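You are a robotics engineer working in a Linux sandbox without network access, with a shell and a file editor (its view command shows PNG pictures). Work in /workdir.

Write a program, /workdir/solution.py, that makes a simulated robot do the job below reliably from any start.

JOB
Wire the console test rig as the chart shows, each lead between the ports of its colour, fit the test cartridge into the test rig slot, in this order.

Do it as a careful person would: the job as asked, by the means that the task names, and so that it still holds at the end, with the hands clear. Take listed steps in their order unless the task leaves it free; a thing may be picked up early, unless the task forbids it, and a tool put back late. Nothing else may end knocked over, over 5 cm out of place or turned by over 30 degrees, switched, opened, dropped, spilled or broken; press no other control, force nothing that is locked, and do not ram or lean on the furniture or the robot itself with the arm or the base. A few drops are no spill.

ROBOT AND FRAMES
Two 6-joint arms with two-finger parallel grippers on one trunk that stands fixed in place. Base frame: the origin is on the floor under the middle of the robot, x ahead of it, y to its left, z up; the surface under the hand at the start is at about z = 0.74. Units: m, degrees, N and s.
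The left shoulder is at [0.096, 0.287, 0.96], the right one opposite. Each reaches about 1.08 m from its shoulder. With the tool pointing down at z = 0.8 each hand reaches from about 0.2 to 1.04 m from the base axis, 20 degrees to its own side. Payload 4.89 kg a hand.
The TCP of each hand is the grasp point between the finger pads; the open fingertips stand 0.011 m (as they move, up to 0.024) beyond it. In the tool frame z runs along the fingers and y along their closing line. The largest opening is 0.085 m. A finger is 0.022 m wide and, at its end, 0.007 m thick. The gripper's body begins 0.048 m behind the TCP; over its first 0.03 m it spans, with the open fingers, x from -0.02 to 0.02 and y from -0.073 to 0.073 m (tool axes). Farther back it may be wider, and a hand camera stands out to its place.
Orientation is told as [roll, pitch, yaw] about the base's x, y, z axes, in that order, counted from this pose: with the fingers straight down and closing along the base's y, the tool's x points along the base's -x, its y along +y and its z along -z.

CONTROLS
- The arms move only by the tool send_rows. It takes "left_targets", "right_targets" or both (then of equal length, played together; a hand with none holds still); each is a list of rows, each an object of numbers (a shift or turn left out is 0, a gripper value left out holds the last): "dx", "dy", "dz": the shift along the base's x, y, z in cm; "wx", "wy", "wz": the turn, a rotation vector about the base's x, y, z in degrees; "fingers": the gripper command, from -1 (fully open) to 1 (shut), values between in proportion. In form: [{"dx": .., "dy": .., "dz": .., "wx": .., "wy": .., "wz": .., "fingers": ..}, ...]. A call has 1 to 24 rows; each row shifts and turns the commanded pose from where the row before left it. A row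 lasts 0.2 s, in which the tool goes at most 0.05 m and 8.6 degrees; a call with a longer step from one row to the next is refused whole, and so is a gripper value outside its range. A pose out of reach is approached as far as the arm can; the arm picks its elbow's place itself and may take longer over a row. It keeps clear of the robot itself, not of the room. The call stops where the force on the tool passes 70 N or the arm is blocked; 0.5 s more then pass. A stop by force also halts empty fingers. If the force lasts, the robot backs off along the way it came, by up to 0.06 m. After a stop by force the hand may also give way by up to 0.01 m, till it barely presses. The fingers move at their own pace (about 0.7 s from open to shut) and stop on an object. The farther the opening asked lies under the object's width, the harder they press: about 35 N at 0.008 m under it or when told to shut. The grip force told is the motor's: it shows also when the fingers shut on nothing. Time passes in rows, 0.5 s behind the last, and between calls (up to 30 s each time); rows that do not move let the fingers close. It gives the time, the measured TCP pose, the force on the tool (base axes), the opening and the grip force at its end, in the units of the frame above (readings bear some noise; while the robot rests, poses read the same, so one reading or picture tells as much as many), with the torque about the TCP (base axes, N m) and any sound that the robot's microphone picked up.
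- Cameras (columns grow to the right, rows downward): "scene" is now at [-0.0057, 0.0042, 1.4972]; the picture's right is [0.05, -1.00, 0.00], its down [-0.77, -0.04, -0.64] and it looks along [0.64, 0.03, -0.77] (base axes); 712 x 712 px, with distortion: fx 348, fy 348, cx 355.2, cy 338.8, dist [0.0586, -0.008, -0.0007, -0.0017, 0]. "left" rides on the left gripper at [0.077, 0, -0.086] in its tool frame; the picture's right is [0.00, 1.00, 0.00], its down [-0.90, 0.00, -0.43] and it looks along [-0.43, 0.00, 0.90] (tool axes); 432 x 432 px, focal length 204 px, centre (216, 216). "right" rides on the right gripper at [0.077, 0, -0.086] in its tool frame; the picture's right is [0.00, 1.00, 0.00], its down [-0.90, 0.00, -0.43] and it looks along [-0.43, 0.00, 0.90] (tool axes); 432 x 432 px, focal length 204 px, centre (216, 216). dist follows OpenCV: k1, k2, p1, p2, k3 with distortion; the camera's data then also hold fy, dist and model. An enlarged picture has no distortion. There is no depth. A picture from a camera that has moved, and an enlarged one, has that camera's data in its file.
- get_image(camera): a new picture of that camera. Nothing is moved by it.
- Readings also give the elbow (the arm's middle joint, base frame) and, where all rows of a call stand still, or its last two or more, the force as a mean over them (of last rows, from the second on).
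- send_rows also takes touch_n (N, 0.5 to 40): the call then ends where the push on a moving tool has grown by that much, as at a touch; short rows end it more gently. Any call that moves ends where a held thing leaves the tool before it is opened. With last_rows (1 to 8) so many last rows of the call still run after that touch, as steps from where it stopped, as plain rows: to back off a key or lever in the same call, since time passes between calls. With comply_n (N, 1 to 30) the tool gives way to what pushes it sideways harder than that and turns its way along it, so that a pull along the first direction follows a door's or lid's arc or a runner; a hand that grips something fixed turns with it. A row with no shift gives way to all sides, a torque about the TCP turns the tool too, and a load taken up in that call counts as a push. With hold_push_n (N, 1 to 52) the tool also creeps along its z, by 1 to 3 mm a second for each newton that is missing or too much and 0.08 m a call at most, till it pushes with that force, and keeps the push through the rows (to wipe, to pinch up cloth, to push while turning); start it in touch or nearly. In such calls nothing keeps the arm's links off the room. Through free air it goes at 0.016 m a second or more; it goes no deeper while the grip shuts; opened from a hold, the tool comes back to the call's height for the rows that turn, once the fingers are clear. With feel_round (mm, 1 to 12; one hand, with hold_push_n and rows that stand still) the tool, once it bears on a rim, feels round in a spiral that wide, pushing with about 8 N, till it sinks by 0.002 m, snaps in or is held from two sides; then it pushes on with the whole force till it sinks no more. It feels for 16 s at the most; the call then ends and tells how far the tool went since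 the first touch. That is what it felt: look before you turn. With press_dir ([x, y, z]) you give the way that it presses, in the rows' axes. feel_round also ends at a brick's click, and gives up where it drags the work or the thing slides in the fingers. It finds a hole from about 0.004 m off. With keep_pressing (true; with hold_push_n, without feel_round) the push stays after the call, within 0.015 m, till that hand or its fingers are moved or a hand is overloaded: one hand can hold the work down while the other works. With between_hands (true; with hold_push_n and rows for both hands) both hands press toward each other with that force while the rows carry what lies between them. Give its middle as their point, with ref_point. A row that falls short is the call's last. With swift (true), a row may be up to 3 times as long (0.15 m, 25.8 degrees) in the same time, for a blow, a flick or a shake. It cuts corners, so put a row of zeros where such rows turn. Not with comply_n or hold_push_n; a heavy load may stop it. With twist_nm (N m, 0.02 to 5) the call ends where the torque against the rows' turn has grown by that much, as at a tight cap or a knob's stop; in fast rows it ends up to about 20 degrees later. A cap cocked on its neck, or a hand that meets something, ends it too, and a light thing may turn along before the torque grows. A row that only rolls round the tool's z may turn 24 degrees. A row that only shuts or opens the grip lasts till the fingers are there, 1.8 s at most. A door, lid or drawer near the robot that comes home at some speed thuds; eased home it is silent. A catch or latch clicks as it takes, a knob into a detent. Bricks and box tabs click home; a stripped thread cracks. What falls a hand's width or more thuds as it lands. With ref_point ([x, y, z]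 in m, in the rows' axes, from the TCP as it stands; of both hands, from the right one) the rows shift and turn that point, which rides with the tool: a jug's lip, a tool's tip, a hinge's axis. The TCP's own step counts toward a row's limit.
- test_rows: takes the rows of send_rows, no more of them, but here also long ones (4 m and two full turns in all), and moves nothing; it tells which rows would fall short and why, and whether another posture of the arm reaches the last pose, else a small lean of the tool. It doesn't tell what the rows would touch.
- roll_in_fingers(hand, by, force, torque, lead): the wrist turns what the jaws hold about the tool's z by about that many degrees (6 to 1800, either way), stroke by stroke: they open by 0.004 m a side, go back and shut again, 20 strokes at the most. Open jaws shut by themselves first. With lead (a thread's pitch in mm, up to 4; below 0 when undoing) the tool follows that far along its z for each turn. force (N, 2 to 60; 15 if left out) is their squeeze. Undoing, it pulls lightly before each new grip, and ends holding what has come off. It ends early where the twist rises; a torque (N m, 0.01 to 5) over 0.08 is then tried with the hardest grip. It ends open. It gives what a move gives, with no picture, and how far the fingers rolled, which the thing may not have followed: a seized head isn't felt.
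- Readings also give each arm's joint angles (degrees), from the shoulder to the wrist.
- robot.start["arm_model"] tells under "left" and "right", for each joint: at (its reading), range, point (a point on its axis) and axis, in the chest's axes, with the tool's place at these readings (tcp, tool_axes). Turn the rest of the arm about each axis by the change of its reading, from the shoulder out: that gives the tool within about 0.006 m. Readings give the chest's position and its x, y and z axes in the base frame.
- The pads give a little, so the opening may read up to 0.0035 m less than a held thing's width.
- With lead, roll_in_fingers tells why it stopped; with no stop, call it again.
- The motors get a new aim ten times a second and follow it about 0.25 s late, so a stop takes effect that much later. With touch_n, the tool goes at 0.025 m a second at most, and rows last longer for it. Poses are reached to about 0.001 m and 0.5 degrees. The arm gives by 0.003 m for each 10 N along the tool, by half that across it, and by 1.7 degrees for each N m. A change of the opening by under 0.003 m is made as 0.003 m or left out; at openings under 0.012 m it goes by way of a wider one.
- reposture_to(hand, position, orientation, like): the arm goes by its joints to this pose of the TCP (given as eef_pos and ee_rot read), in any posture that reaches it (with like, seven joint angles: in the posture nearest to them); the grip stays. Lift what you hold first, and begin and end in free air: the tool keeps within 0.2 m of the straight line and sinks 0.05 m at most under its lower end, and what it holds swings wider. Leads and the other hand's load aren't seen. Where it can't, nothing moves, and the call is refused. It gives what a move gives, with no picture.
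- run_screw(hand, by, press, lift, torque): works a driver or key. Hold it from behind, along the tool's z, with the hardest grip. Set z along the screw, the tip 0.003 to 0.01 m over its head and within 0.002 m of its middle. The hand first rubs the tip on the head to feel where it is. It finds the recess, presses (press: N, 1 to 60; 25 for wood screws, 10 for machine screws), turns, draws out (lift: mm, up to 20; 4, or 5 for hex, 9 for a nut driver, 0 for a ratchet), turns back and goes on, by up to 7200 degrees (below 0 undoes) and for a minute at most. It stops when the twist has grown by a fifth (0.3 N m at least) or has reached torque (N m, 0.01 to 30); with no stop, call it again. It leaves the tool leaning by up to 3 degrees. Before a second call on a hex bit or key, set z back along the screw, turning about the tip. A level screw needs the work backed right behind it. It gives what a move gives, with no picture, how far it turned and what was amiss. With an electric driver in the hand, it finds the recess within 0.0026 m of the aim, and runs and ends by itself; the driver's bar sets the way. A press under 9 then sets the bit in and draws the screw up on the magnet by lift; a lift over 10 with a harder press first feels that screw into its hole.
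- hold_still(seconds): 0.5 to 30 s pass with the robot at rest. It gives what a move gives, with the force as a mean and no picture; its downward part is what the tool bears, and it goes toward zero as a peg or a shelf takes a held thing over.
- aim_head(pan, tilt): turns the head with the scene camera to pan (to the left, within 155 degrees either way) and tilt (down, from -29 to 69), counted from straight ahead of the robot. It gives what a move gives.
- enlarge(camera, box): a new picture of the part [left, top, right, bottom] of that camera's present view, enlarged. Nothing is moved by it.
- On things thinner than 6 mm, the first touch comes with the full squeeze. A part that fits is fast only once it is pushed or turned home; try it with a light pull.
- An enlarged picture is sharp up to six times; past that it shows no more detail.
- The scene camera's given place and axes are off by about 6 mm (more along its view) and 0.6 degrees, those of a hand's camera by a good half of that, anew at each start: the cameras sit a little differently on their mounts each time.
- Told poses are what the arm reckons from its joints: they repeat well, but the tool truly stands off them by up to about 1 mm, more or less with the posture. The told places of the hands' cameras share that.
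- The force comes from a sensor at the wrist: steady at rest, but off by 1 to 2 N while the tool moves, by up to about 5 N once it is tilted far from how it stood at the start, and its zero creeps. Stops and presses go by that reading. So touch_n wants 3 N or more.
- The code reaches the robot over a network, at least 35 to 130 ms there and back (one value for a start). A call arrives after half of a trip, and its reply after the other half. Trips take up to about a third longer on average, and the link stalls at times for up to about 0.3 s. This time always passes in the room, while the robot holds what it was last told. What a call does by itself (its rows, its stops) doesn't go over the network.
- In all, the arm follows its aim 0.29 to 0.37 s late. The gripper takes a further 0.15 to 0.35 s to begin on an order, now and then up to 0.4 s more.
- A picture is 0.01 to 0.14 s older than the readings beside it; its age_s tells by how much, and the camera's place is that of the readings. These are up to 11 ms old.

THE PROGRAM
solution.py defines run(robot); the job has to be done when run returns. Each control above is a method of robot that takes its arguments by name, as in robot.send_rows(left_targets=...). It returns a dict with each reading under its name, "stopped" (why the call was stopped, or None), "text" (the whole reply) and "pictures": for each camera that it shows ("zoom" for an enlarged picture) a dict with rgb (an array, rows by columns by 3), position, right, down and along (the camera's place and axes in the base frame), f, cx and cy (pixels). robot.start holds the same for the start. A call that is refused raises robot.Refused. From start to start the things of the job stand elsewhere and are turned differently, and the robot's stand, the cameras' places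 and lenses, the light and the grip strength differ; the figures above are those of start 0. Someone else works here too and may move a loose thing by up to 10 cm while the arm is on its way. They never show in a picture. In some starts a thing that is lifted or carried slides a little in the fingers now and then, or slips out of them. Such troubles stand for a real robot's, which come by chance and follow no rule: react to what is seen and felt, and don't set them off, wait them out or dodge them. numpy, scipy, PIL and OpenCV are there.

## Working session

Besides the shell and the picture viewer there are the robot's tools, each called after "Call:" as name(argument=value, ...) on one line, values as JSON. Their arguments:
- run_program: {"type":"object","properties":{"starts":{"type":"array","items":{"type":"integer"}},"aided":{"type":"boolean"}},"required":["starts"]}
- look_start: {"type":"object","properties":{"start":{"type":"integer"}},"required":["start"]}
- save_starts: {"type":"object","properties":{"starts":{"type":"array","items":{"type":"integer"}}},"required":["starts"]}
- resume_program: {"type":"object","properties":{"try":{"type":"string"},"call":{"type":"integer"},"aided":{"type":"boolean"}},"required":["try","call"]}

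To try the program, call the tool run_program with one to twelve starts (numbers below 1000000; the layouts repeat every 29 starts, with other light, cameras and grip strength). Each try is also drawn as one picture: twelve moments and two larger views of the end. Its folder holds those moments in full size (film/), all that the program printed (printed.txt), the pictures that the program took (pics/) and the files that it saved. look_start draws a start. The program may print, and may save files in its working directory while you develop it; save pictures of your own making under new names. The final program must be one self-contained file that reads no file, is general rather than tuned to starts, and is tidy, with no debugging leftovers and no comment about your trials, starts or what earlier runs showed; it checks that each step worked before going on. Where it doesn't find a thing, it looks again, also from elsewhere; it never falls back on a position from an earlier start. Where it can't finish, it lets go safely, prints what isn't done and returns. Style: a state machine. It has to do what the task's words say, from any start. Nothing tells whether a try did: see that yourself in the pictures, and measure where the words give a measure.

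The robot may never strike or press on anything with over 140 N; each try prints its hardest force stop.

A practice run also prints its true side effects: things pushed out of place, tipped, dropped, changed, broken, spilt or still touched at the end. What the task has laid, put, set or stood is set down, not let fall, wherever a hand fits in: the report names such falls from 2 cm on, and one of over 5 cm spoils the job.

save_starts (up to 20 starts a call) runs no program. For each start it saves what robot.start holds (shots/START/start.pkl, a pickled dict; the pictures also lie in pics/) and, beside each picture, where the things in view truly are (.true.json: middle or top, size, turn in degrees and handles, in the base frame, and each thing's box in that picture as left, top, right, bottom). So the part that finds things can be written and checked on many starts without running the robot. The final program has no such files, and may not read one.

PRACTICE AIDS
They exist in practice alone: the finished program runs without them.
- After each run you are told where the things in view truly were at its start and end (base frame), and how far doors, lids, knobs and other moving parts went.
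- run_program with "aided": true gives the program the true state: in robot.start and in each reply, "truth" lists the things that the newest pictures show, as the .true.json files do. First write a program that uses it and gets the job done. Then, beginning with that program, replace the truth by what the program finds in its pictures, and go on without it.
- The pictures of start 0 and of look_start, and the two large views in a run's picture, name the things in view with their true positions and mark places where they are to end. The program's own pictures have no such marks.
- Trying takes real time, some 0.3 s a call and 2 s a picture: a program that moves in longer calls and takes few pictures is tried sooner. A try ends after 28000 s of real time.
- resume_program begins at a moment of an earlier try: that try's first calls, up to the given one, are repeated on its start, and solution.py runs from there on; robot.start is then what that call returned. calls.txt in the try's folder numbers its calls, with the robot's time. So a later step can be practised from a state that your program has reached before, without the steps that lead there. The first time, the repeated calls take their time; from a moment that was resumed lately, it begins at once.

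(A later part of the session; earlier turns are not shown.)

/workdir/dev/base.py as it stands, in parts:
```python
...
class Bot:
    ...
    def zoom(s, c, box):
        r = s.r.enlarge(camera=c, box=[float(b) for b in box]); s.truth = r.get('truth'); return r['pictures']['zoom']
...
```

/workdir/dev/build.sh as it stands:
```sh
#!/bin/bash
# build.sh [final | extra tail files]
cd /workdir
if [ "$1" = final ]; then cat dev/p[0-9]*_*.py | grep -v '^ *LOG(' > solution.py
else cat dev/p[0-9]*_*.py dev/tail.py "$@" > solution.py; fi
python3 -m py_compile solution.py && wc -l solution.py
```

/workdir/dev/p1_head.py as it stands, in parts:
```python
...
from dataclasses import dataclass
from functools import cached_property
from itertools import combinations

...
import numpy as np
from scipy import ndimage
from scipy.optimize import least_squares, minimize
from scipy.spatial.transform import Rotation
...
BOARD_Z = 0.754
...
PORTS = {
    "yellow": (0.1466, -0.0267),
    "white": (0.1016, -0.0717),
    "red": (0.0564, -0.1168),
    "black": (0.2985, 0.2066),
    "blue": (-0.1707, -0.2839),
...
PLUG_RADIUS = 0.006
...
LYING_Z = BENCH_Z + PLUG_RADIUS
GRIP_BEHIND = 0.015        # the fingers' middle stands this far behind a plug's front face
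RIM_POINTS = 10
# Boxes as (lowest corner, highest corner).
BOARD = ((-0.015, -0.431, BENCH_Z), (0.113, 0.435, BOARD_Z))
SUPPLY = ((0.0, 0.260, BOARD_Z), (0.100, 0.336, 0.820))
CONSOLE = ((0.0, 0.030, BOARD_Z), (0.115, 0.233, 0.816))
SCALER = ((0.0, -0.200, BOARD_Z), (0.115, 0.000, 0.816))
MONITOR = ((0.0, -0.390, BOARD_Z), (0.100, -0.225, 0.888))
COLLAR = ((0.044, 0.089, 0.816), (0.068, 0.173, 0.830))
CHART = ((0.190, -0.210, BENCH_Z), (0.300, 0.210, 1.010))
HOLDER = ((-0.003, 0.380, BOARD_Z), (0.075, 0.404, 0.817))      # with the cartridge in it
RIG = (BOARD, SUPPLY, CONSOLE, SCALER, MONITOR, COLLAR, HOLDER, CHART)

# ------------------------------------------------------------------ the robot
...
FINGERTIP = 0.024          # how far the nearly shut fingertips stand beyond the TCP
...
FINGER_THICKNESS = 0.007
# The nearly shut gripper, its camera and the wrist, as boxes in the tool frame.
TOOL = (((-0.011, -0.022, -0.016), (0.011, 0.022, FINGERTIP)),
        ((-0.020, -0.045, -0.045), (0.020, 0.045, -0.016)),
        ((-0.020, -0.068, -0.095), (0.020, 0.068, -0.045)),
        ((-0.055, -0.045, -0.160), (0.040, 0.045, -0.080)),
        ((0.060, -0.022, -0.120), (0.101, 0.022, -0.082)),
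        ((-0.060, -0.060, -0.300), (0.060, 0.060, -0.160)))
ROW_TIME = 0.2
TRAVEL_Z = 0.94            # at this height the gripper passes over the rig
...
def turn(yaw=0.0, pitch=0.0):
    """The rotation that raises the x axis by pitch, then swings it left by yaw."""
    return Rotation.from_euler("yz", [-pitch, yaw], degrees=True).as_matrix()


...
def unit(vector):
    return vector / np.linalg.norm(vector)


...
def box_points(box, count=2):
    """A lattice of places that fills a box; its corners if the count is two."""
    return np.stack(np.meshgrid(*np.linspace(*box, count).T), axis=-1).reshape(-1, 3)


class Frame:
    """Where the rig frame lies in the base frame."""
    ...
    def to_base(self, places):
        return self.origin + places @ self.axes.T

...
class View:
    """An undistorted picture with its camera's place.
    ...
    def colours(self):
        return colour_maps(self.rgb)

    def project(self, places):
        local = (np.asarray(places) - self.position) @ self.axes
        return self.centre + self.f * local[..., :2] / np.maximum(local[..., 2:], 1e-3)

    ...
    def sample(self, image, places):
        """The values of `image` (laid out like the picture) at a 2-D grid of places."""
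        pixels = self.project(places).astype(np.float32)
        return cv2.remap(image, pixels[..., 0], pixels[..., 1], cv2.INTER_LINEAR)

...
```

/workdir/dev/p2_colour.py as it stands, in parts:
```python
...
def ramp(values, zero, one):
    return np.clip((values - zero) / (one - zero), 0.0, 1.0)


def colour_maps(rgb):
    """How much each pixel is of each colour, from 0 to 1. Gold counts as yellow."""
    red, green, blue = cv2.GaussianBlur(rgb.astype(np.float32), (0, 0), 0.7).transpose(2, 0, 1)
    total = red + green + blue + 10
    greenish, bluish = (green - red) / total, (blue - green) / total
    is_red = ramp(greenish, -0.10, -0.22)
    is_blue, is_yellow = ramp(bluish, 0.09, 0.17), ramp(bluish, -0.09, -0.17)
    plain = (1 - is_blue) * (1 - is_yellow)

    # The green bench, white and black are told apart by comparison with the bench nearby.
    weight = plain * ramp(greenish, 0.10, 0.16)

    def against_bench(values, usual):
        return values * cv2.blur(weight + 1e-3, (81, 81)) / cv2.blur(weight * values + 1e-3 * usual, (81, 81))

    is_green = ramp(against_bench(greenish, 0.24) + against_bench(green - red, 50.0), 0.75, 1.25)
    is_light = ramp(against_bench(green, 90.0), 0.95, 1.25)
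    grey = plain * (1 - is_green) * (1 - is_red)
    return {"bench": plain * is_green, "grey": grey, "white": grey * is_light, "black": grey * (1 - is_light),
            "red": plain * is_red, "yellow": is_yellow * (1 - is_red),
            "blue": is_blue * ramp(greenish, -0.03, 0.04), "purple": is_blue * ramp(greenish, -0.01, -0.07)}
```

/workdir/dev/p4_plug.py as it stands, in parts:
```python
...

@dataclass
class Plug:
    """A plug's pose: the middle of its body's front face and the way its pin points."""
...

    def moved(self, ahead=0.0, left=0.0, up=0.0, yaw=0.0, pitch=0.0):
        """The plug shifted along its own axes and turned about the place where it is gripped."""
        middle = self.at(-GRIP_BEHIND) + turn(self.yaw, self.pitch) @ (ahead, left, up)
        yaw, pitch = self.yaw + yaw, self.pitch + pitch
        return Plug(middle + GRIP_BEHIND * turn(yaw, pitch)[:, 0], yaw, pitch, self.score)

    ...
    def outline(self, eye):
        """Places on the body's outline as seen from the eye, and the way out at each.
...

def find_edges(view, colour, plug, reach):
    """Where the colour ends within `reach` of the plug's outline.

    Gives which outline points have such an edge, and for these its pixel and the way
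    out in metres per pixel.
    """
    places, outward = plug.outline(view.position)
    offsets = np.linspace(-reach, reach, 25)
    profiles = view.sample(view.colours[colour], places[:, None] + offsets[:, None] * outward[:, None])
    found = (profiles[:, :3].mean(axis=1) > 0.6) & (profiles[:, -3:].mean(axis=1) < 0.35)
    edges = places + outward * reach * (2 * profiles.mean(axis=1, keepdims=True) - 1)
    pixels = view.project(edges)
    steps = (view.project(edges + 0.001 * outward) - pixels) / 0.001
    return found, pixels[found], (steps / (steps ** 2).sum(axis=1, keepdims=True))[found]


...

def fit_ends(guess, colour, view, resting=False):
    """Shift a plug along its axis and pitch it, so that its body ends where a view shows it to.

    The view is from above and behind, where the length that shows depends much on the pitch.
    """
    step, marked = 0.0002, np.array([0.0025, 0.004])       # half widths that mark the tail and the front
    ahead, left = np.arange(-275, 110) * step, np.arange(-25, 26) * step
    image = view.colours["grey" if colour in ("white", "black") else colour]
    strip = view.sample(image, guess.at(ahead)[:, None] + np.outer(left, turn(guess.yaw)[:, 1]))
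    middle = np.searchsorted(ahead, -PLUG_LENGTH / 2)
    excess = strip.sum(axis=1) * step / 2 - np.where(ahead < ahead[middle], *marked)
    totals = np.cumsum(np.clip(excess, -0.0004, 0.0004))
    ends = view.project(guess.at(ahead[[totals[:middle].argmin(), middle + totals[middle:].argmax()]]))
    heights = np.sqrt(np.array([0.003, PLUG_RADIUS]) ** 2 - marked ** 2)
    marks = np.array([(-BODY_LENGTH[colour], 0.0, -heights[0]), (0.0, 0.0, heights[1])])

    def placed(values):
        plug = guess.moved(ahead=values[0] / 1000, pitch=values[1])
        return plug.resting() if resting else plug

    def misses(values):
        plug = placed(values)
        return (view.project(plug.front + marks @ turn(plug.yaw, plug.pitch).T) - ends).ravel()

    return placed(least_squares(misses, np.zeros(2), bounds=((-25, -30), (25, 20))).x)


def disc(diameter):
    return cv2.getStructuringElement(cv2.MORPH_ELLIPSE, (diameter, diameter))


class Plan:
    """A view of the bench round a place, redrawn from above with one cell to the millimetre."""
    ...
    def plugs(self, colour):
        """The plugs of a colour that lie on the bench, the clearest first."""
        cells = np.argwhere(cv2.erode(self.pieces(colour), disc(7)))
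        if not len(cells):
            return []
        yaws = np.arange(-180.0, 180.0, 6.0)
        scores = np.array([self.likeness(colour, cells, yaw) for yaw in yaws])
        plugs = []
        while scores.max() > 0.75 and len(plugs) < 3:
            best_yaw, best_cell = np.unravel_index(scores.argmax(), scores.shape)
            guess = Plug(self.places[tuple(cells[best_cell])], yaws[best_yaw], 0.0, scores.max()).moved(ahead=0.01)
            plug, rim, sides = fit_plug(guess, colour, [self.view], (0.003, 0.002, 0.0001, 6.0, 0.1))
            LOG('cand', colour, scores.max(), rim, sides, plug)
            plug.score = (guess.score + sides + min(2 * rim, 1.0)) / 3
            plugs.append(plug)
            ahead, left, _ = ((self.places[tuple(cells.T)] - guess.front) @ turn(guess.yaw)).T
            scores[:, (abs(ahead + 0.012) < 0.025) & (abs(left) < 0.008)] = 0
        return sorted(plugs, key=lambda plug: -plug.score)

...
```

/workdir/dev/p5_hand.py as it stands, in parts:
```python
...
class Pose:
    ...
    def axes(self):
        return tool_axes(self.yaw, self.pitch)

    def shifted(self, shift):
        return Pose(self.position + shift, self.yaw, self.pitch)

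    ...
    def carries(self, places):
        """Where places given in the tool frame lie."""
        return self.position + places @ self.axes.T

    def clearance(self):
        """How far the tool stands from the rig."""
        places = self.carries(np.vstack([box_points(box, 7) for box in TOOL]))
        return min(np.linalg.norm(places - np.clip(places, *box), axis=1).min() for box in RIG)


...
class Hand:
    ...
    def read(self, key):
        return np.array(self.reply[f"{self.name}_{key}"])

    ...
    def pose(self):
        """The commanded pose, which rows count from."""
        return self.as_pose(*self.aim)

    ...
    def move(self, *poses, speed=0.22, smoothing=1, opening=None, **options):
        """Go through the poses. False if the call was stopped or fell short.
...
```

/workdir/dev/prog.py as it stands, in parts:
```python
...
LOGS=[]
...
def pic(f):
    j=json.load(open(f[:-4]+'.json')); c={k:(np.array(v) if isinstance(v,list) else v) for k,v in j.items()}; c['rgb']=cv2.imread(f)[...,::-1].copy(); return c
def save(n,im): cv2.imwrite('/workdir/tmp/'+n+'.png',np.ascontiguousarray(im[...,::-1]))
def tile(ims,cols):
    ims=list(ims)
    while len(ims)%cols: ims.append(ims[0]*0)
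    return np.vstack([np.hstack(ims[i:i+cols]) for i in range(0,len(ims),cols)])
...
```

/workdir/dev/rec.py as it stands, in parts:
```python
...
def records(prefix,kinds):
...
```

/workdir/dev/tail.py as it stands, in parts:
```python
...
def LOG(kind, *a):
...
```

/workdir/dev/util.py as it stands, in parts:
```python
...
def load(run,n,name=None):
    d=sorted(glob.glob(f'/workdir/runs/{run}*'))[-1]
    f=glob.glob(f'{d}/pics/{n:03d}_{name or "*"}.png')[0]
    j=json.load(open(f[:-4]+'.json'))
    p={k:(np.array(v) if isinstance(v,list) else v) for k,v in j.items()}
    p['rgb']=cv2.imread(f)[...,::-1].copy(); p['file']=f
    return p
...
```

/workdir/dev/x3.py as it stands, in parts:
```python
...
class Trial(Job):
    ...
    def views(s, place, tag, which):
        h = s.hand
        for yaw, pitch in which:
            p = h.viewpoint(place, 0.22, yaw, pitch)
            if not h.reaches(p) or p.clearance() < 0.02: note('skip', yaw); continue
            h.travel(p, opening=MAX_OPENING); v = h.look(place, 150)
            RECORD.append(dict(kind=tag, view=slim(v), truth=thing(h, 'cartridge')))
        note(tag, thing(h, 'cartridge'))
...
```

View /workdir/tmp/a.png

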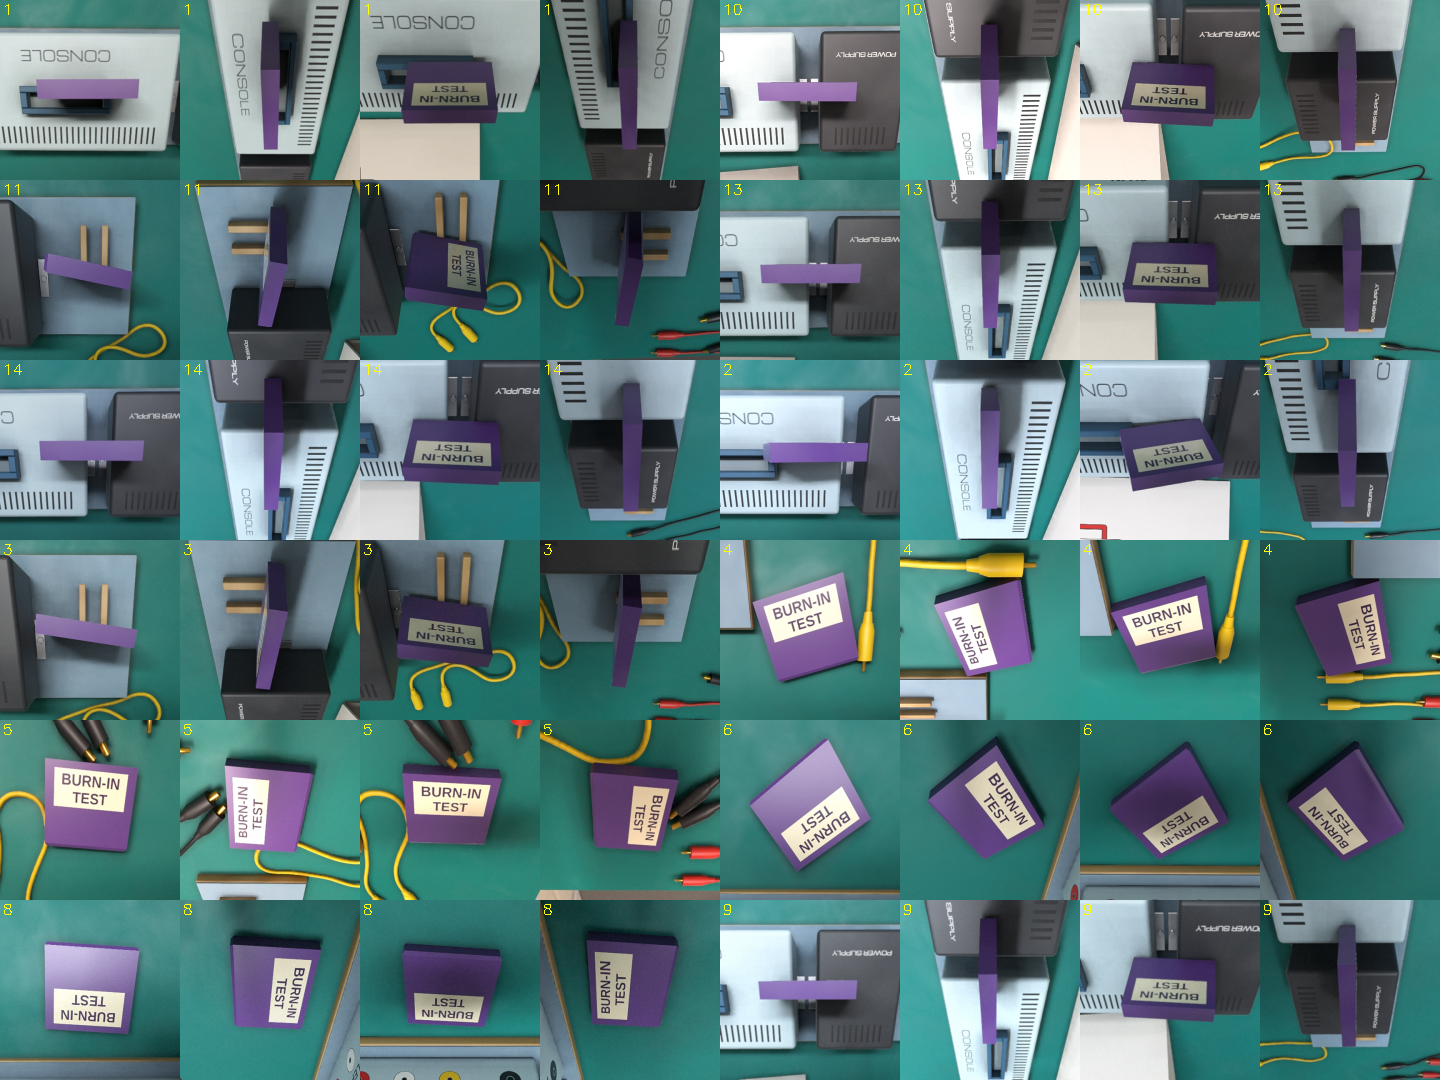

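```bash
cd /workdir; cat > dev/t5.py <<'E'
from rec import *
R=records('014',('fallen','held'))
sel=[R[i] for i in range(0,len(R),2)][:42]
ims=[]
for rr in sel:
    rgb=rr['view'].rgb; r,g,b=cv2.GaussianBlur(rgb.astype(np.float32),(0,0),1).transpose(2,0,1); t=r+g+b+10
    greenish,bluish=(g-r)/t,(b-g)/t
    p=ramp(bluish-2.0*np.maximum(greenish,0)-1.5*np.minimum(greenish,0),0.06,0.12)*ramp((b-r)/t,-0.04,0.02)
    m=(p>0.5).astype(np.uint8)
    o=rgb.copy(); o[m>0]=(255,0,255); o[(p>0.05)&(m==0)]=(255,255,0)
    ims+=[cv2.resize(o,(206,206),interpolation=cv2.INTER_AREA)]
save('a',tile(ims,7))
E
cd dev; python3 t5.py
```

```text
(no output)
```

View /workdir/tmp/a.png

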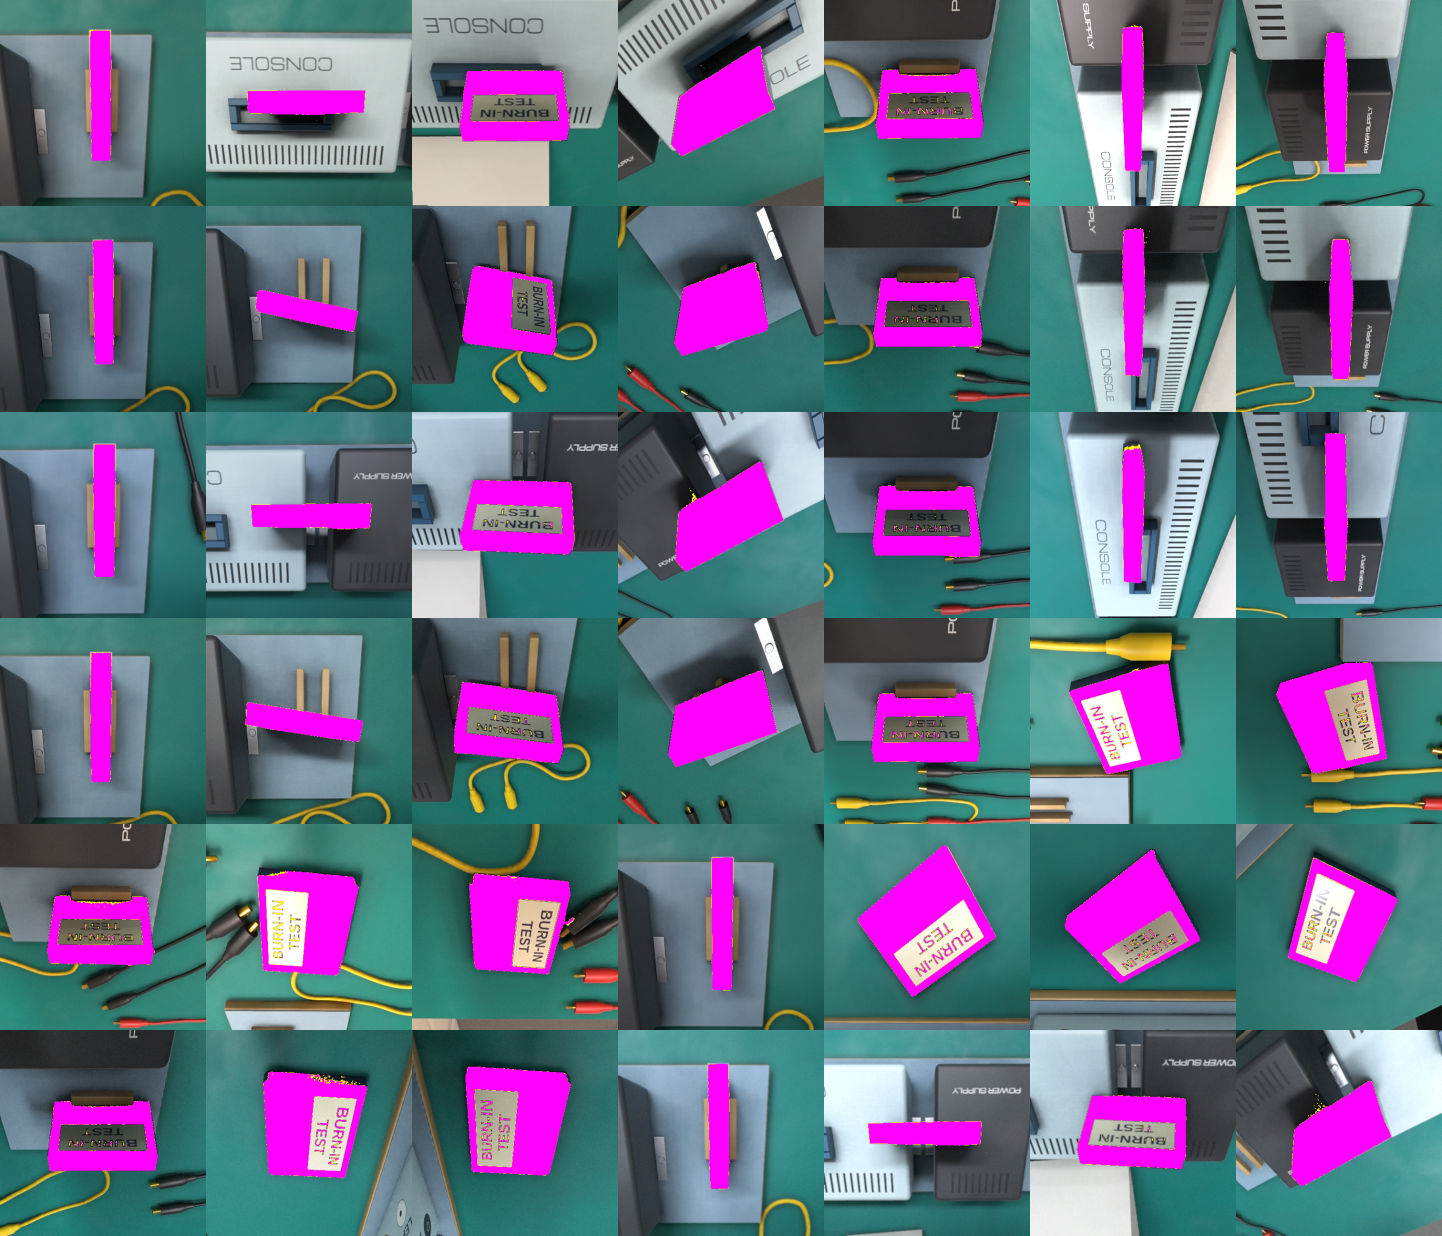

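```bash
cd /workdir
python3 - <<'E'
import re
p='dev/p2_colour.py'; s=open(p).read()
s=s.replace('''    grey = plain * (1 - is_green) * (1 - is_red)
    return {"bench": plain * is_green, "grey": grey, "white": grey * is_light, "black": grey * (1 - is_light),
            "red": plain * is_red, "yellow": is_yellow * (1 - is_red),
            "blue": is_blue * ramp(greenish, -0.03, 0.04), "purple": is_blue * ramp(greenish, -0.01, -0.07)}
''','''    grey = plain * (1 - is_green) * (1 - is_red)
    purple = (ramp(bluish - 1.8 * greenish, 0.06, 0.12) * ramp(bluish + greenish, -0.04, 0.02)
              * ramp(greenish, 0.09, 0.05))
    return {"bench": plain * is_green, "grey": grey, "white": grey * is_light, "black": grey * (1 - is_light),
            "red": plain * is_red, "yellow": is_yellow * (1 - is_red),
            "blue": is_blue * ramp(greenish, -0.03, 0.04), "purple": purple}


def disc(diameter):
    return cv2.getStructuringElement(cv2.MORPH_ELLIPSE, (diameter, diameter))


def largest_patch(mask):
    """The (column, row) of each cell in the largest patch of a mask; none if it has only specks."""
    mask = cv2.morphologyEx(mask.astype(np.uint8), cv2.MORPH_OPEN, np.ones((3, 3), np.uint8))
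    _, labels, stats, _ = cv2.connectedComponentsWithStats(mask)
    return np.argwhere(labels.T == 1 + np.argmax(np.r_[stats[1:, cv2.CC_STAT_AREA], 0]))

''')
open(p,'w').write(s)

p='dev/p4_plug.py'; s=open(p).read()
s=s.replace('''def disc(diameter):
    return cv2.getStructuringElement(cv2.MORPH_ELLIPSE, (diameter, diameter))


''','')
a=s.index('def find_edges'); b=s.index('def fit_ends')
s=s[:a]+'''def find_edges(view, colour, places, outward, reach):
    """Where the colour ends within `reach` of an outline.

    Gives which outline points have such an edge, and for these its pixel and the way
    out in metres per pixel.
    """
    offsets = np.linspace(-reach, reach, 25)
    profiles = view.sample(view.colours[colour], places[:, None] + offsets[:, None] * outward[:, None])
    found = (profiles[:, :3].mean(axis=1) > 0.6) & (profiles[:, -3:].mean(axis=1) < 0.35)
    edges = places + outward * reach * (2 * profiles.mean(axis=1, keepdims=True) - 1)
    pixels = view.project(edges)
    steps = (view.project(edges + 0.001 * outward) - pixels) / 0.001
    return found, pixels[found], (steps / (steps ** 2).sum(axis=1, keepdims=True))[found]


def fit_plug(guess, colour, view, leeway, reaches=(0.003, 0.002, 0.0015)):
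    """Fit a plug's outline to a view; `leeway` (ahead, left, yaw) bounds softly how far it may move.

    Gives the plug and the shares of its rim and of its sides that the view bears out.
    """
    pixel_size = np.linalg.norm(guess.front - view.position) / view.f      # colours bleed by about a pixel
    scale = np.r_[leeway, pixel_size]
    values = np.zeros(len(scale))

    def placed(values):
        ahead, left, yaw, bleed = values * scale
        plug = guess.moved(ahead, left, yaw)
        places, outward = plug.outline(view.position)
        return plug, places + bleed * outward, outward

    def misses(values, found, pixels, ways):
        return ((pixels - view.project(placed(values)[1][found])) * ways).sum(axis=1)

    def errors(values, *edges):
        edge_errors = misses(values, *edges) / 0.0004
        return np.r_[edge_errors / (1 + edge_errors ** 2) ** 0.25, values]

    for reach in reaches:
        edges = find_edges(view, colour, *placed(values)[1:], reach)
        values = least_squares(errors, values, args=edges, max_nfev=8).x
    borne_out = edges[0].copy()
    borne_out[borne_out] = abs(misses(values, *edges)) < 0.0008
    return placed(values)[0], borne_out[:RIM_POINTS].mean(), borne_out[RIM_POINTS:].mean()


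'''+s[b:]
s=s.replace('''    def moved(self, ahead=0.0, left=0.0, up=0.0, yaw=0.0, pitch=0.0):''','''    def moved(self, ahead=0.0, left=0.0, yaw=0.0, pitch=0.0):''').replace("@ (ahead, left, up)","@ (ahead, left, 0.0)")
s=s.replace("fit_plug(guess, colour, [self.view], (0.003, 0.002, 0.0001, 6.0, 0.1))","fit_plug(guess, colour, self.view, (0.003, 0.002, 6.0))")
open(p,'w').write(s)

p='dev/p1_head.py'; s=open(p).read()
s=s.replace("GRIP_BEHIND = 0.015 ","GRIP_BEHIND = 0.016 ")
s=s.replace('''# Boxes as (lowest''','''SLOT = np.array([0.0555, 0.131, 0.830])            # the middle of the slot's mouth
SLOT_DEPTH = 0.014
CARTRIDGE_SIZE = np.array([0.012, 0.070, 0.062])   # its thickness, width and height
# Boxes as (lowest''')
s=s.replace('''COLLAR = ((0.044, 0.089, 0.816), (0.068, 0.173, 0.830))''','''COLLAR = ((0.0435, 0.089, 0.816), (0.0675, 0.173, 0.830))''')
s=s.replace('''HOLDER = ((-0.003, 0.380, BOARD_Z), (0.075, 0.404, 0.817))      # with the cartridge in it
RIG = (BOARD, SUPPLY, CONSOLE, SCALER, MONITOR, COLLAR, HOLDER, CHART)
''','''HOLDER = ((0.009, 0.382, BOARD_Z), (0.051, 0.405, 0.765))
STORED_CARTRIDGE = ((-0.006, 0.386, BOARD_Z), (0.066, 0.401, 0.817))
SEATED_PLUGS = tuple(((-0.055, y - 0.007, 0.765), (0.0, y + 0.007, 0.791)) for ys in PORTS.values() for y in ys)
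BARE_RIG = (BOARD, SUPPLY, CONSOLE, SCALER, MONITOR, COLLAR, HOLDER, CHART)
RIG = (*BARE_RIG, STORED_CARTRIDGE)
WIRED_RIG = (*BARE_RIG, *SEATED_PLUGS)
''')
a=s.index('# The nearly shut gripper, its camera'); b=s.index('ROW_TIME')
s=s[:a]+'''FINGER_LINK = 0.057        # the fingers swing on links this long, so their tips draw back as they open
# The gripper's body, its camera and the wrist, as boxes in the tool frame.
TOOL_BODY = (((-0.020, -0.070, -0.095), (0.020, 0.070, -0.045)),
             ((-0.055, -0.045, -0.160), (0.040, 0.045, -0.080)),
             ((0.060, -0.022, -0.120), (0.101, 0.022, -0.082)),
             ((-0.060, -0.060, -0.300), (0.060, 0.060, -0.160)))
'''+s[b:]
open(p,'w').write(s)

p='dev/p5_hand.py'; s=open(p).read()
s=s.replace('''@dataclass
class Pose:''','''def fingertip(opening):
    """How far the fingertips stand beyond the TCP at an opening."""
    return FINGERTIP - FINGER_LINK + np.sqrt(FINGER_LINK ** 2 - (opening / 2 - 0.006) ** 2)


@cache
def tool_places(opening):
    """Places that fill the gripper at an opening, in the tool frame."""
    fingers, knuckles = opening / 2 + 0.016, min(opening / 2 + 0.039, 0.073)
    boxes = (((-0.011, -fingers, -0.016), (0.011, fingers, fingertip(opening))),
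             ((-0.020, -knuckles, -0.045), (0.020, knuckles, fingertip(opening) - 0.040)), *TOOL_BODY)
    return np.vstack([box_points(box, 7) for box in boxes])


@dataclass
class Pose:''')
s=s.replace('''    def clearance(self):
        """How far the tool stands from the rig."""
        places = self.carries(np.vstack([box_points(box, 7) for box in TOOL]))
        return min(np.linalg.norm(places - np.clip(places, *box), axis=1).min() for box in RIG)
''','''    def backed_off(self, distance):
        return self.shifted(-distance * self.axes[:, 2])

    def clearance(self, boxes=RIG, opening=2 * PLUG_RADIUS):
        """How far the tool stands from the boxes."""
        places = self.carries(tool_places(opening))
        return min(np.linalg.norm(places - np.clip(places, *box), axis=1).min() for box in boxes)
''')
open(p,'w').write(s)
p='dev/p1_head.py'; s=open(p).read()
s=s.replace("from functools import cached_property","from functools import cache, cached_property").replace("from scipy import ndimage\n","").replace("import combinations","import combinations, product")
open(p,'w').write(s)
E
cat > dev/p45_cartridge.py <<'E'


# ------------------------------------------------------------------ finding the cartridge

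CARTRIDGE_CORNERS = box_points((-CARTRIDGE_SIZE / 2, CARTRIDGE_SIZE / 2))
# Parts of the labelled face, in the cartridge's axes: the label, and the purple above and below it.
LABEL = ((-0.006, -0.024, 0.003), (-0.006, 0.024, 0.021))
ABOVE_LABEL = ((-0.006, -0.024, 0.027), (-0.006, 0.024, 0.028))
BELOW_LABEL = ((-0.006, -0.024, -0.012), (-0.006, 0.024, -0.004))


@dataclass
class Cartridge:
    """The cartridge's pose. Fitted in the slot, it has the axes of the rig."""
    middle: np.ndarray
    axes: np.ndarray
    label_seen: bool = False       # if not, it may be half turned about any of its axes

    def places(self, own_places):
        return self.middle + own_places @ self.axes.T

    def label_contrast(self, view):
        """How clearly a view shows the label where it should be, up to 1."""
        if unit(self.middle - view.position) @ self.axes[:, 0] < 0.2:
            return 0.0
        label, *round_it = (view.sample(view.colours["purple"], self.places(box_points(part, 12))[None]).mean()
                            for part in (LABEL, ABOVE_LABEL, BELOW_LABEL))
        return min(round_it) - label

    def turned_by_label(self, views):
        """The cartridge with its axes set by the label, if one of the views shows that."""
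        turns = [Cartridge(self.middle, self.axes * (a, b, a * b), True) for a, b in product((1, -1), repeat=2)]
        contrasts = [max(map(cartridge.label_contrast, views)) for cartridge in turns]
        return turns[np.argmax(contrasts)] if max(contrasts) > 0.35 else self


def cartridge_pixels(view):
    """The pixels of the cartridge in a view, or None."""
    pixels = largest_patch(view.colours["purple"] > 0.5)
    return pixels if len(pixels) > 200 else None


def fit_cartridge(views):
    """Fit the cartridge's box to its silhouettes in two or more views. None if it doesn't fit."""
    angles = np.radians(np.arange(0, 360, 10))
    ways = np.array([np.cos(angles), np.sin(angles)])
    extents = [(cartridge_pixels(view) @ ways).max(axis=0) + 1.0 for view in views]
    across = [np.eye(3) - np.outer(ray, ray)
              for ray in (view.ray(cartridge_pixels(view).mean(axis=0)) for view in views)]
    middle = np.linalg.lstsq(sum(across), sum(a @ view.position for a, view in zip(across, views)), rcond=None)[0]

    def misses(middle, axes):
        corners = middle + CARTRIDGE_CORNERS @ np.swapaxes(axes, -1, -2)
        return np.concatenate([((view.project(corners) @ ways).max(axis=-2) - extent)
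                               * np.linalg.norm(middle - view.position) / view.f
                               for view, extent in zip(views, extents)], axis=-1)

    def errors(values):
        """A silhouette may well fall short of the box, where that is hidden or dark, but not go beyond it."""
        miss = misses(values[:3] / 30, Rotation.from_rotvec(values[3:]).as_matrix()) / 0.0005
        return np.where(miss > 0, np.sqrt(np.log1p(miss ** 2)), miss / (1 + miss ** 2) ** 0.25)

    turns = Rotation.from_euler("xyz", list(product(range(0, 180, 15), repeat=3)), degrees=True)
    likely = np.argsort((misses(middle, turns.as_matrix()) ** 2).sum(axis=1))[:24:3]
    best = min((least_squares(errors, np.r_[middle * 30, turns[i].as_rotvec()], max_nfev=40) for i in likely),
               key=lambda fit: fit.cost)
    cartridge = Cartridge(best.x[:3] / 30, Rotation.from_rotvec(best.x[3:]).as_matrix())
    miss = misses(cartridge.middle, cartridge.axes)
    LOG('cartfit', len(views), (abs(miss) < 0.001).mean(), miss.min(), best.cost)
    return cartridge.turned_by_label(views) if (abs(miss) < 0.001).mean() > 0.6 and miss.min() > -0.002 else None
E
cat >> dev/p3_rig.py <<'E'

def find_slot(view):
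    """The rig's frame within the view's frame, from the slot's dark collar seen from above, or None."""
    step = 0.00025
    back, left = np.arange(-100, 101) * step, np.arange(-240, 241) * step
    plan = view.sample(np.ascontiguousarray(view.rgb[..., 0]), SLOT + left[:, None, None] * Y + back[:, None] * X)
    cells = largest_patch(cv2.threshold(plan, 0, 1, cv2.THRESH_BINARY_INV + cv2.THRESH_OTSU)[1])
    if not len(cells):
        return None
    corners = cv2.boxPoints(cv2.minAreaRect(cells.astype(np.int32))) * step + (back[0], left[0])
    short, long = sorted(np.diff(corners[:3], axis=0), key=np.linalg.norm)
    LOG('collar', np.linalg.norm([short, long], axis=1))
    if abs(np.linalg.norm([short, long], axis=1) - np.ptp(COLLAR, axis=0)[:2]).max() > 0.0025:
        return None
    yaw = -np.degrees(np.arctan(long[0] / long[1]))
    return Frame(SLOT + np.append(corners.mean(axis=0), 0.0) - turn(yaw) @ SLOT, yaw)
E
sed -i 's/p\[0-9\]\*_\*.py/p[0-9]*_*.py/' dev/build.sh; mv dev/p45_cartridge.py dev/p4_z_cartridge.py; ls dev/p*
cat > dev/t5.py <<'E'
from rec import *
for kind in ('held','fallen'):
  R=records('014',(kind,))
  for run in sorted({r['run'] for r in R}):
    rs=[r for r in R if r['run']==run]; out=''
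    for n in range(2,len(rs)+1):
        t0=time.time(); c=fit_cartridge([r['view'] for r in rs[:n]]); L=LOGS[-1]
        out+=f' | {L[2]:.2f} {L[3]*1000:.1f} '
        if c:
            out+=f"{((c.middle-rs[-1]['truth'][0])*1000).round(1)} t{np.degrees(np.arccos(abs(c.axes[2,2]))):.0f} {'L' if c.label_seen else '-'}"
            if c.label_seen: out+=f' x{c.axes[:,0].round(2)} u{c.axes[2,2]:.0f} {time.time()-t0:.1f}s'; break
    print(run[9:],kind,rs[-1]['truth'][2],' '.join(out.split()))
E
cd dev; python3 t5.py
```

```text
dev/p1_head.py
dev/p2_colour.py
dev/p3_rig.py
dev/p4_plug.py
dev/p4_z_cartridge.py
dev/p5_hand.py
dev/p6_job.py
dev/prog.py
1 held 0 | 1.00 -0.5 [ 0.5 0.7 -1.1] t2 L x[-0. 1. 0.03] u1 0.1s
10 held 0 | 0.97 -1.3 [0.9 1.2 0.2] t2 L x[0. 1. 0.03] u1 0.1s
11 held 0 | 0.97 -1.2 [-0.1 0.6 -0.4] t2 L x[-0. 1. 0.03] u1 0.1s
13 held 0 | 0.93 -1.9 [0.7 0.8 0.6] t2 L x[0. 1. 0.04] u1 0.1s
14 held 0 | 0.96 -1.9 [-0. 1.1 -0.4] t2 L x[-0. 1. 0.03] u1 0.1s
2 held 0 | 0.96 -1.4 [ 0.4 0.4 -0.1] t2 L x[0. 1. 0.03] u1 0.1s
3 held 0 | 1.00 -0.5 [-0.3 1.3 -1.8] t2 L x[-0. 1. 0.03] u1 0.1s
4 held 0 | 0.89 -0.8 [ 0.9 0.4 -1. ] t2 L x[-0. 1. 0.03] u1 0.2s
5 held 0 | 0.96 -1.9 [-0.6 -0.7 -0. ] t2 L x[-0. 1. 0.03] u1 0.1s
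6 held 0 | 1.00 -0.7 [ 0.7 0.5 -0.2] t1 L x[0. 1. 0.02] u1 0.1s
8 held 0 | 0.96 -1.3 [-0.6 1.2 -0.9] t2 L x[-0. 1. 0.02] u1 0.1s
9 held 0 | 1.00 -0.7 [ 1.6 1.2 -0.7] t2 L x[-0. 1. 0.03] u1 0.1s
1 fallen 0 | 0.96 -1.6 [ 1.6 -1.1 -1.7] t2 - | 0.85 -1.5 [ 2. -0.2 -0.9] t1 L x[1. 0.01 0.02] u1 0.2s
10 fallen 4 | 0.96 -1.3 [ 1.7 -0. 1.5] t3 - | 0.94 -1.7 [1.8 0. 1.4] t4 L x[ 1. -0. 0.01] u1 0.2s
11 fallen 90 | 0.94 -1.3 [ 0.8 -0.7 -0.1] t88 - | 0.85 -1.2 [ 0.7 -0.5 -0.1] t89 L x[ 0.98 -0.19 0. ] u-0 0.2s
13 fallen 3 | 0.89 -1.5 [0.6 0. 1. ] t3 - | 0.80 -1.3 [0.6 0. 0.8] t3 L x[ 1. 0.01 -0. ] u1 0.2s
14 fallen 3 | 0.97 -1.3 [ 0.5 -0.1 0.3] t2 - | 0.95 -1.5 [ 0.5 -0. 0.2] t3 L x[ 1. -0. 0.01] u1 0.2s
2 fallen 14 | 0.82 -4.2 | 0.75 -1.1 [1.3 0.3 0.6] t14 L x[1. 0. 0.01] u1 0.2s
3 fallen 0 | 0.99 -1.1 [-0.5 -0.7 -0.1] t1 - | 0.99 -1.1 [-0.3 -0.7 -0.2] t1 L x[ 0.99 -0.13 0.02] u1 0.2s
4 fallen 90 | 0.74 -1.3 [-0.1 -1. 3.5] t89 L x[-0.06 0.16 -0.98] u0 0.2s
5 fallen 90 | 0.38 -6.4 | 0.81 -1.6 [-0.2 -2.1 -0.5] t87 L x[-0.06 -0.05 -1. ] u0 0.2s
6 fallen 90 | 0.71 -1.5 [ 1.3 -1.2 1.9] t89 L x[-0.08 0.13 -0.99] u0 0.2s
8 fallen 90 | 0.74 -1.1 [-1. 0.8 -2.5] t90 L x[ 0.01 0.02 -1. ] u0 0.2s
9 fallen 5 | 0.94 -1.3 [ 2.1 -0.6 -0.5] t2 - | 0.95 -1.3 [ 2.2 -0.1 0.1] t4 L x[1. 0.01 0.02] u1 0.2s
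```

```bash
cd /workdir; cat > dev/t5.py <<'E'
from rec import *
import re
R=records('014',('held',))
for run in sorted({r['run'] for r in R}):
    rs=[r for r in R if r['run']==run]
    c=fit_cartridge([r['view'] for r in rs]); print(run, 'top',(c.places(0.031*Z)*1000).round(1), 'inplane tilt %.2f yaw %.2f'%(np.degrees(c.axes[2,1]), np.degrees(np.arctan2(c.axes[1,0],c.axes[0,0]))))
for r in sorted(glob.glob('/workdir/runs/013_start*')):
    l=[x for x in open(r+'/log.txt') if 'calib left' in x][0]; v=[float(x) for x in re.findall(r'-?\d+\.\d*',l.split('left')[1])]
    w=View(pic(sorted(glob.glob(r+'/pics/*zoom.png'))[11]),Frame(v[:3],v[3]),np.array(v[4:10])/1000)
    f=find_slot(w); print(LOGS[-1], f and (f.to_base(SLOT),f.yaw))
E
cd dev; python3 t5.py
```

```text
014_start1 top [ 30.6 393.4 815.3] inplane tilt -0.25 yaw 90.01
014_start10 top [ 30.5 393.6 815.8] inplane tilt 1.43 yaw 89.89
014_start11 top [ 30.5 393.6 815.4] inplane tilt 0.80 yaw 90.08
014_start13 top [ 32.1 392.6 816.2] inplane tilt 1.30 yaw 89.89
014_start14 top [ 31.  393.6 815.5] inplane tilt 0.96 yaw 90.07
014_start2 top [ 30.1 393.9 816.1] inplane tilt 0.59 yaw 89.89
014_start3 top [ 30.1 393.7 815.5] inplane tilt -0.27 yaw 90.08
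014_start4 top [ 30.4 393.5 815.4] inplane tilt 0.39 yaw 90.07
014_start5 top [ 31.3 393.3 815.7] inplane tilt 0.92 yaw 90.04
014_start6 top [ 31.6 393.1 815.7] inplane tilt 0.57 yaw 89.95
014_start8 top [ 30.  393.1 817. ] inplane tilt -0.85 yaw 90.02
014_start9 top [ 29.9 393.9 815.1] inplane tilt 0.49 yaw 90.11
('collar', array([0.0267, 0.0837])) None
('collar', array([0.0272, 0.0837])) None
('collar', array([0.0275, 0.084 ])) None
('collar', array([0.0272, 0.0838])) None
```

```bash
cd /workdir; sed -i 's/COLLAR = ((0.0435, 0.089, 0.816), (0.0675, 0.173, 0.830))/COLLAR = ((0.042, 0.089, 0.816), (0.069, 0.173, 0.830))/' dev/p1_head.py; (cd dev; python3 t5.py | tail -4); for s in 1 2 3; do grep -m1 -B6 -A7 'pull3' runs/012_start$s/log.txt | grep -E 'push|pull|out|heard' | cut -c1-190; echo; done; grep -m1 -B4 -A5 'pull 3' runs/013_start0/log.txt | cut -c1-170
```

```text
('collar', array([0.0267, 0.0837])) (array([0.0561, 0.1316, 0.83  ]), np.float64(0.0))
('collar', array([0.0272, 0.0837])) (array([0.0569, 0.1314, 0.83  ]), np.float64(0.0))
('collar', array([0.0275, 0.084 ])) (array([0.0563, 0.1318, 0.83  ]), np.float64(-0.0))
('collar', array([0.0272, 0.0838])) (array([0.0574, 0.1319, 0.83  ]), np.float64(-0.0))
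 51  86.1 == push_plug white right
 55  93.7 heard snap
 55  93.7     push snap [ 0.9 -1.1 -0.8] p-0.7 [-3.  -1.3  0.1] [-0.01  0.06 -0.02] heard: snap / stopped in row 10 (right hand): the force on the tool changed by as much as was asked; the c
 57  95.1     pull3 - [ 0.8 -1.  -0.8] p-0.3 [-0.7 -0.6 -0.2] [-0.03  0.02 -0.01] stopped in row 4 (right hand): the force on the tool changed by as much as was asked; the commanded pose now
 58  96.7     pull6 - [ 0.8 -1.  -0.8] p-0.2 [-0.2 -0.8  0.1] [ 0.   -0.04 -0.03] stopped in row 5 (right hand): the force on the tool changed by as much as was asked; the commanded pose now
 59  98.5     pull10 - [-0.4 -0.8 -0.9] p0.0 [ 7.5 -1.7 -2.9] [-0.09 -0.12 -0.06] 
 60 100.3 heard pop
 60 100.3     pull15 - [-7.6 -0.8 -0.7] p-0.4 [-0.2 -1.3 -1.9] [ 0.01  0.16 -0.04] heard: pop
 61 102.7     out - [-31.2   0.    0. ] p-0.2 [0.4 0.4 0.2] [-0.06  0.07 -0.03] 

 49  80.3 == push_plug black left
 53  87.7 heard snap
 53  87.7     push snap [ 1.3  0.1 -0.5] p-0.8 [-1.7 -0.1  0.1] [0.07 0.07 0.01] heard: snap / stopped in row 11 (left hand): the force on the tool changed by as much as was asked; the comma
 55  89.2     pull3 - [ 1.2  0.2 -0.5] p0.1 [ 0.2 -0.2  0. ] [0.09 0.02 0.01] stopped in row 4 (left hand): the force on the tool changed by as much as was asked; the commanded pose now lies
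 56  90.5     pull6 - [ 1.2  0.2 -0.5] p0.1 [0.6 0.  0.3] [0.13 0.03 0.03] stopped in row 4 (left hand): the force on the tool changed by as much as was asked; the commanded pose now lies on
 57  92.2     pull10 - [-1.   0.3 -0.7] p0.2 [ 8.3 -0.1 -2.8] [ 0.09 -0.01  0.  ] 
 58  93.9 heard pop
 58  93.9     pull15 - [-7.3 -0.  -0.5] p-0.2 [-0.6  2.5 -0.9] [0.14 0.17 0.07] heard: pop
 59  96.5     out - [-32.1  -0.5  -0.6] p0.0 [ 0.8 -0.7  0.4] [0.14 0.1  0.  ] 

 51  82.2 == push_plug white right
 55  89.7 heard snap
 55  89.7     push snap [ 2.4 -0.2 -1.1] p-0.8 [-3.7 -0.3  0.4] [-0.06  0.   -0.01] heard: snap / stopped in row 10 (right hand): the force on the tool changed by as much as was asked; the c
 57  91.1     pull3 - [ 2.4 -0.2 -1. ] p-0.3 [-0.5 -0.7  0.5] [-0.06 -0.03 -0.02] stopped in row 4 (right hand): the force on the tool changed by as much as was asked; the commanded pose now
 58  92.6     pull6 - [ 2.4 -0.2 -1.1] p-0.3 [-0.3  0.2  0.5] [-0.16 -0.05 -0.01] stopped in row 4 (right hand): the force on the tool changed by as much as was asked; the commanded pose now
 59  94.4     pull10 - [ 0.6 -0.1 -0.9] p-0.0 [ 7.5  0.8 -2.7] [-0.09 -0.1  -0.01] 
 60  96.1 heard pop
 60  96.1     pull15 - [-6.4  0.1 -1. ] p-0.4 [-0.9 -3.4 -1.9] [ 0.04  0.03 -0.08] heard: pop
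 61  98.5     out - [-30.3   0.5  -0.3] p-0.2 [ 0.4  0.2 -0.9] [-0.05  0.04 -0.01] 

 46  81.5 MOVE left True [-0.3  0.7  8.5] 0.2 Pose(position=array([0.0555, 0.131 , 0.873 ]), yaw=-90, pitch=0)
 46  81.5 TRIAL plain 0 0 0 0 True [ -0.3   0.7 -13.5] -0.0 4 heard: snap
 47  81.5       [-0.7  0.7 15.6] (np.float64(-89.2943877107615), 1) in hand [-0.  -0.4 35.9]
 48  83.7 MOVE left True [-0.3  0.8 -4. ] 0.2 Pose(position=array([0.0554, 0.131 , 0.8855]), yaw=np.float64(-90.0), pitch=np.float64(0.0))
 48  83.7 pull 3 [-2.7  1.2  9.3] 
 49  85.7 MOVE left True [-0.3  0.8 -7.9] 0.2 Pose(position=array([0.0554, 0.131 , 0.8895]), yaw=np.float64(-90.0), pitch=np.float64(0.0))
 49  85.7 pull 6 [-0.7  0.3  2.6] 
 50  87.8 MOVE left True [ -0.3   0.8 -11.9] 0.2 Pose(position=array([0.0554, 0.131 , 0.8935]), yaw=np.float64(-90.0), pitch=np.float64(0.0))
 50  87.8 pull 10 [-0.1  0.4 -8. ] 
 51  89.8 heard pop
```

```bash
cd /workdir; python3 - <<'E'
import pickle,glob,re,collections
C=collections.Counter()
for f in glob.glob('runs/01[0-4]*/out.pkl'):
    try: R,T=pickle.load(open(f,'rb'))
    except Exception as e: continue
    for n,name,t in T:
        if name in('enlarge','get_image'): continue
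        for l in t.split('\n'):
            if not l.startswith(('time_s','left_','right_','chest','head','left j','right j')):
                C[re.sub(r'left|right','H',re.sub(r'-?\d+\.?\d*','N',l))]+=1
for k,v in C.most_common(): print(v,k[:330])
E
```

```text
254 stopped in row N (H hand): the force on the tool changed by as much as was asked; the commanded pose now lies on the row's line, as far along as the tool got
116 heard: snap
84 heard: pop
68 the H tool went since the first touch: [N, N, N]
64 stopped in row N (H hand): it sank and bears again, or is held from two sides; the commanded pose is now the measured one
42 stops so far: N, the hardest at N N
2 stopped in row N (H hand): the force on the tool passed its limit at N N (the readings are from after the stop); the commanded pose is now the measured one
1 H hand out of reach, approached as far as the arm can: row N (row N: joint N at its end (N is at the shoulder); short by N m and N degrees)
1 stopped in row N (H hand): the held thing H the tool; the commanded pose is now the measured one
```

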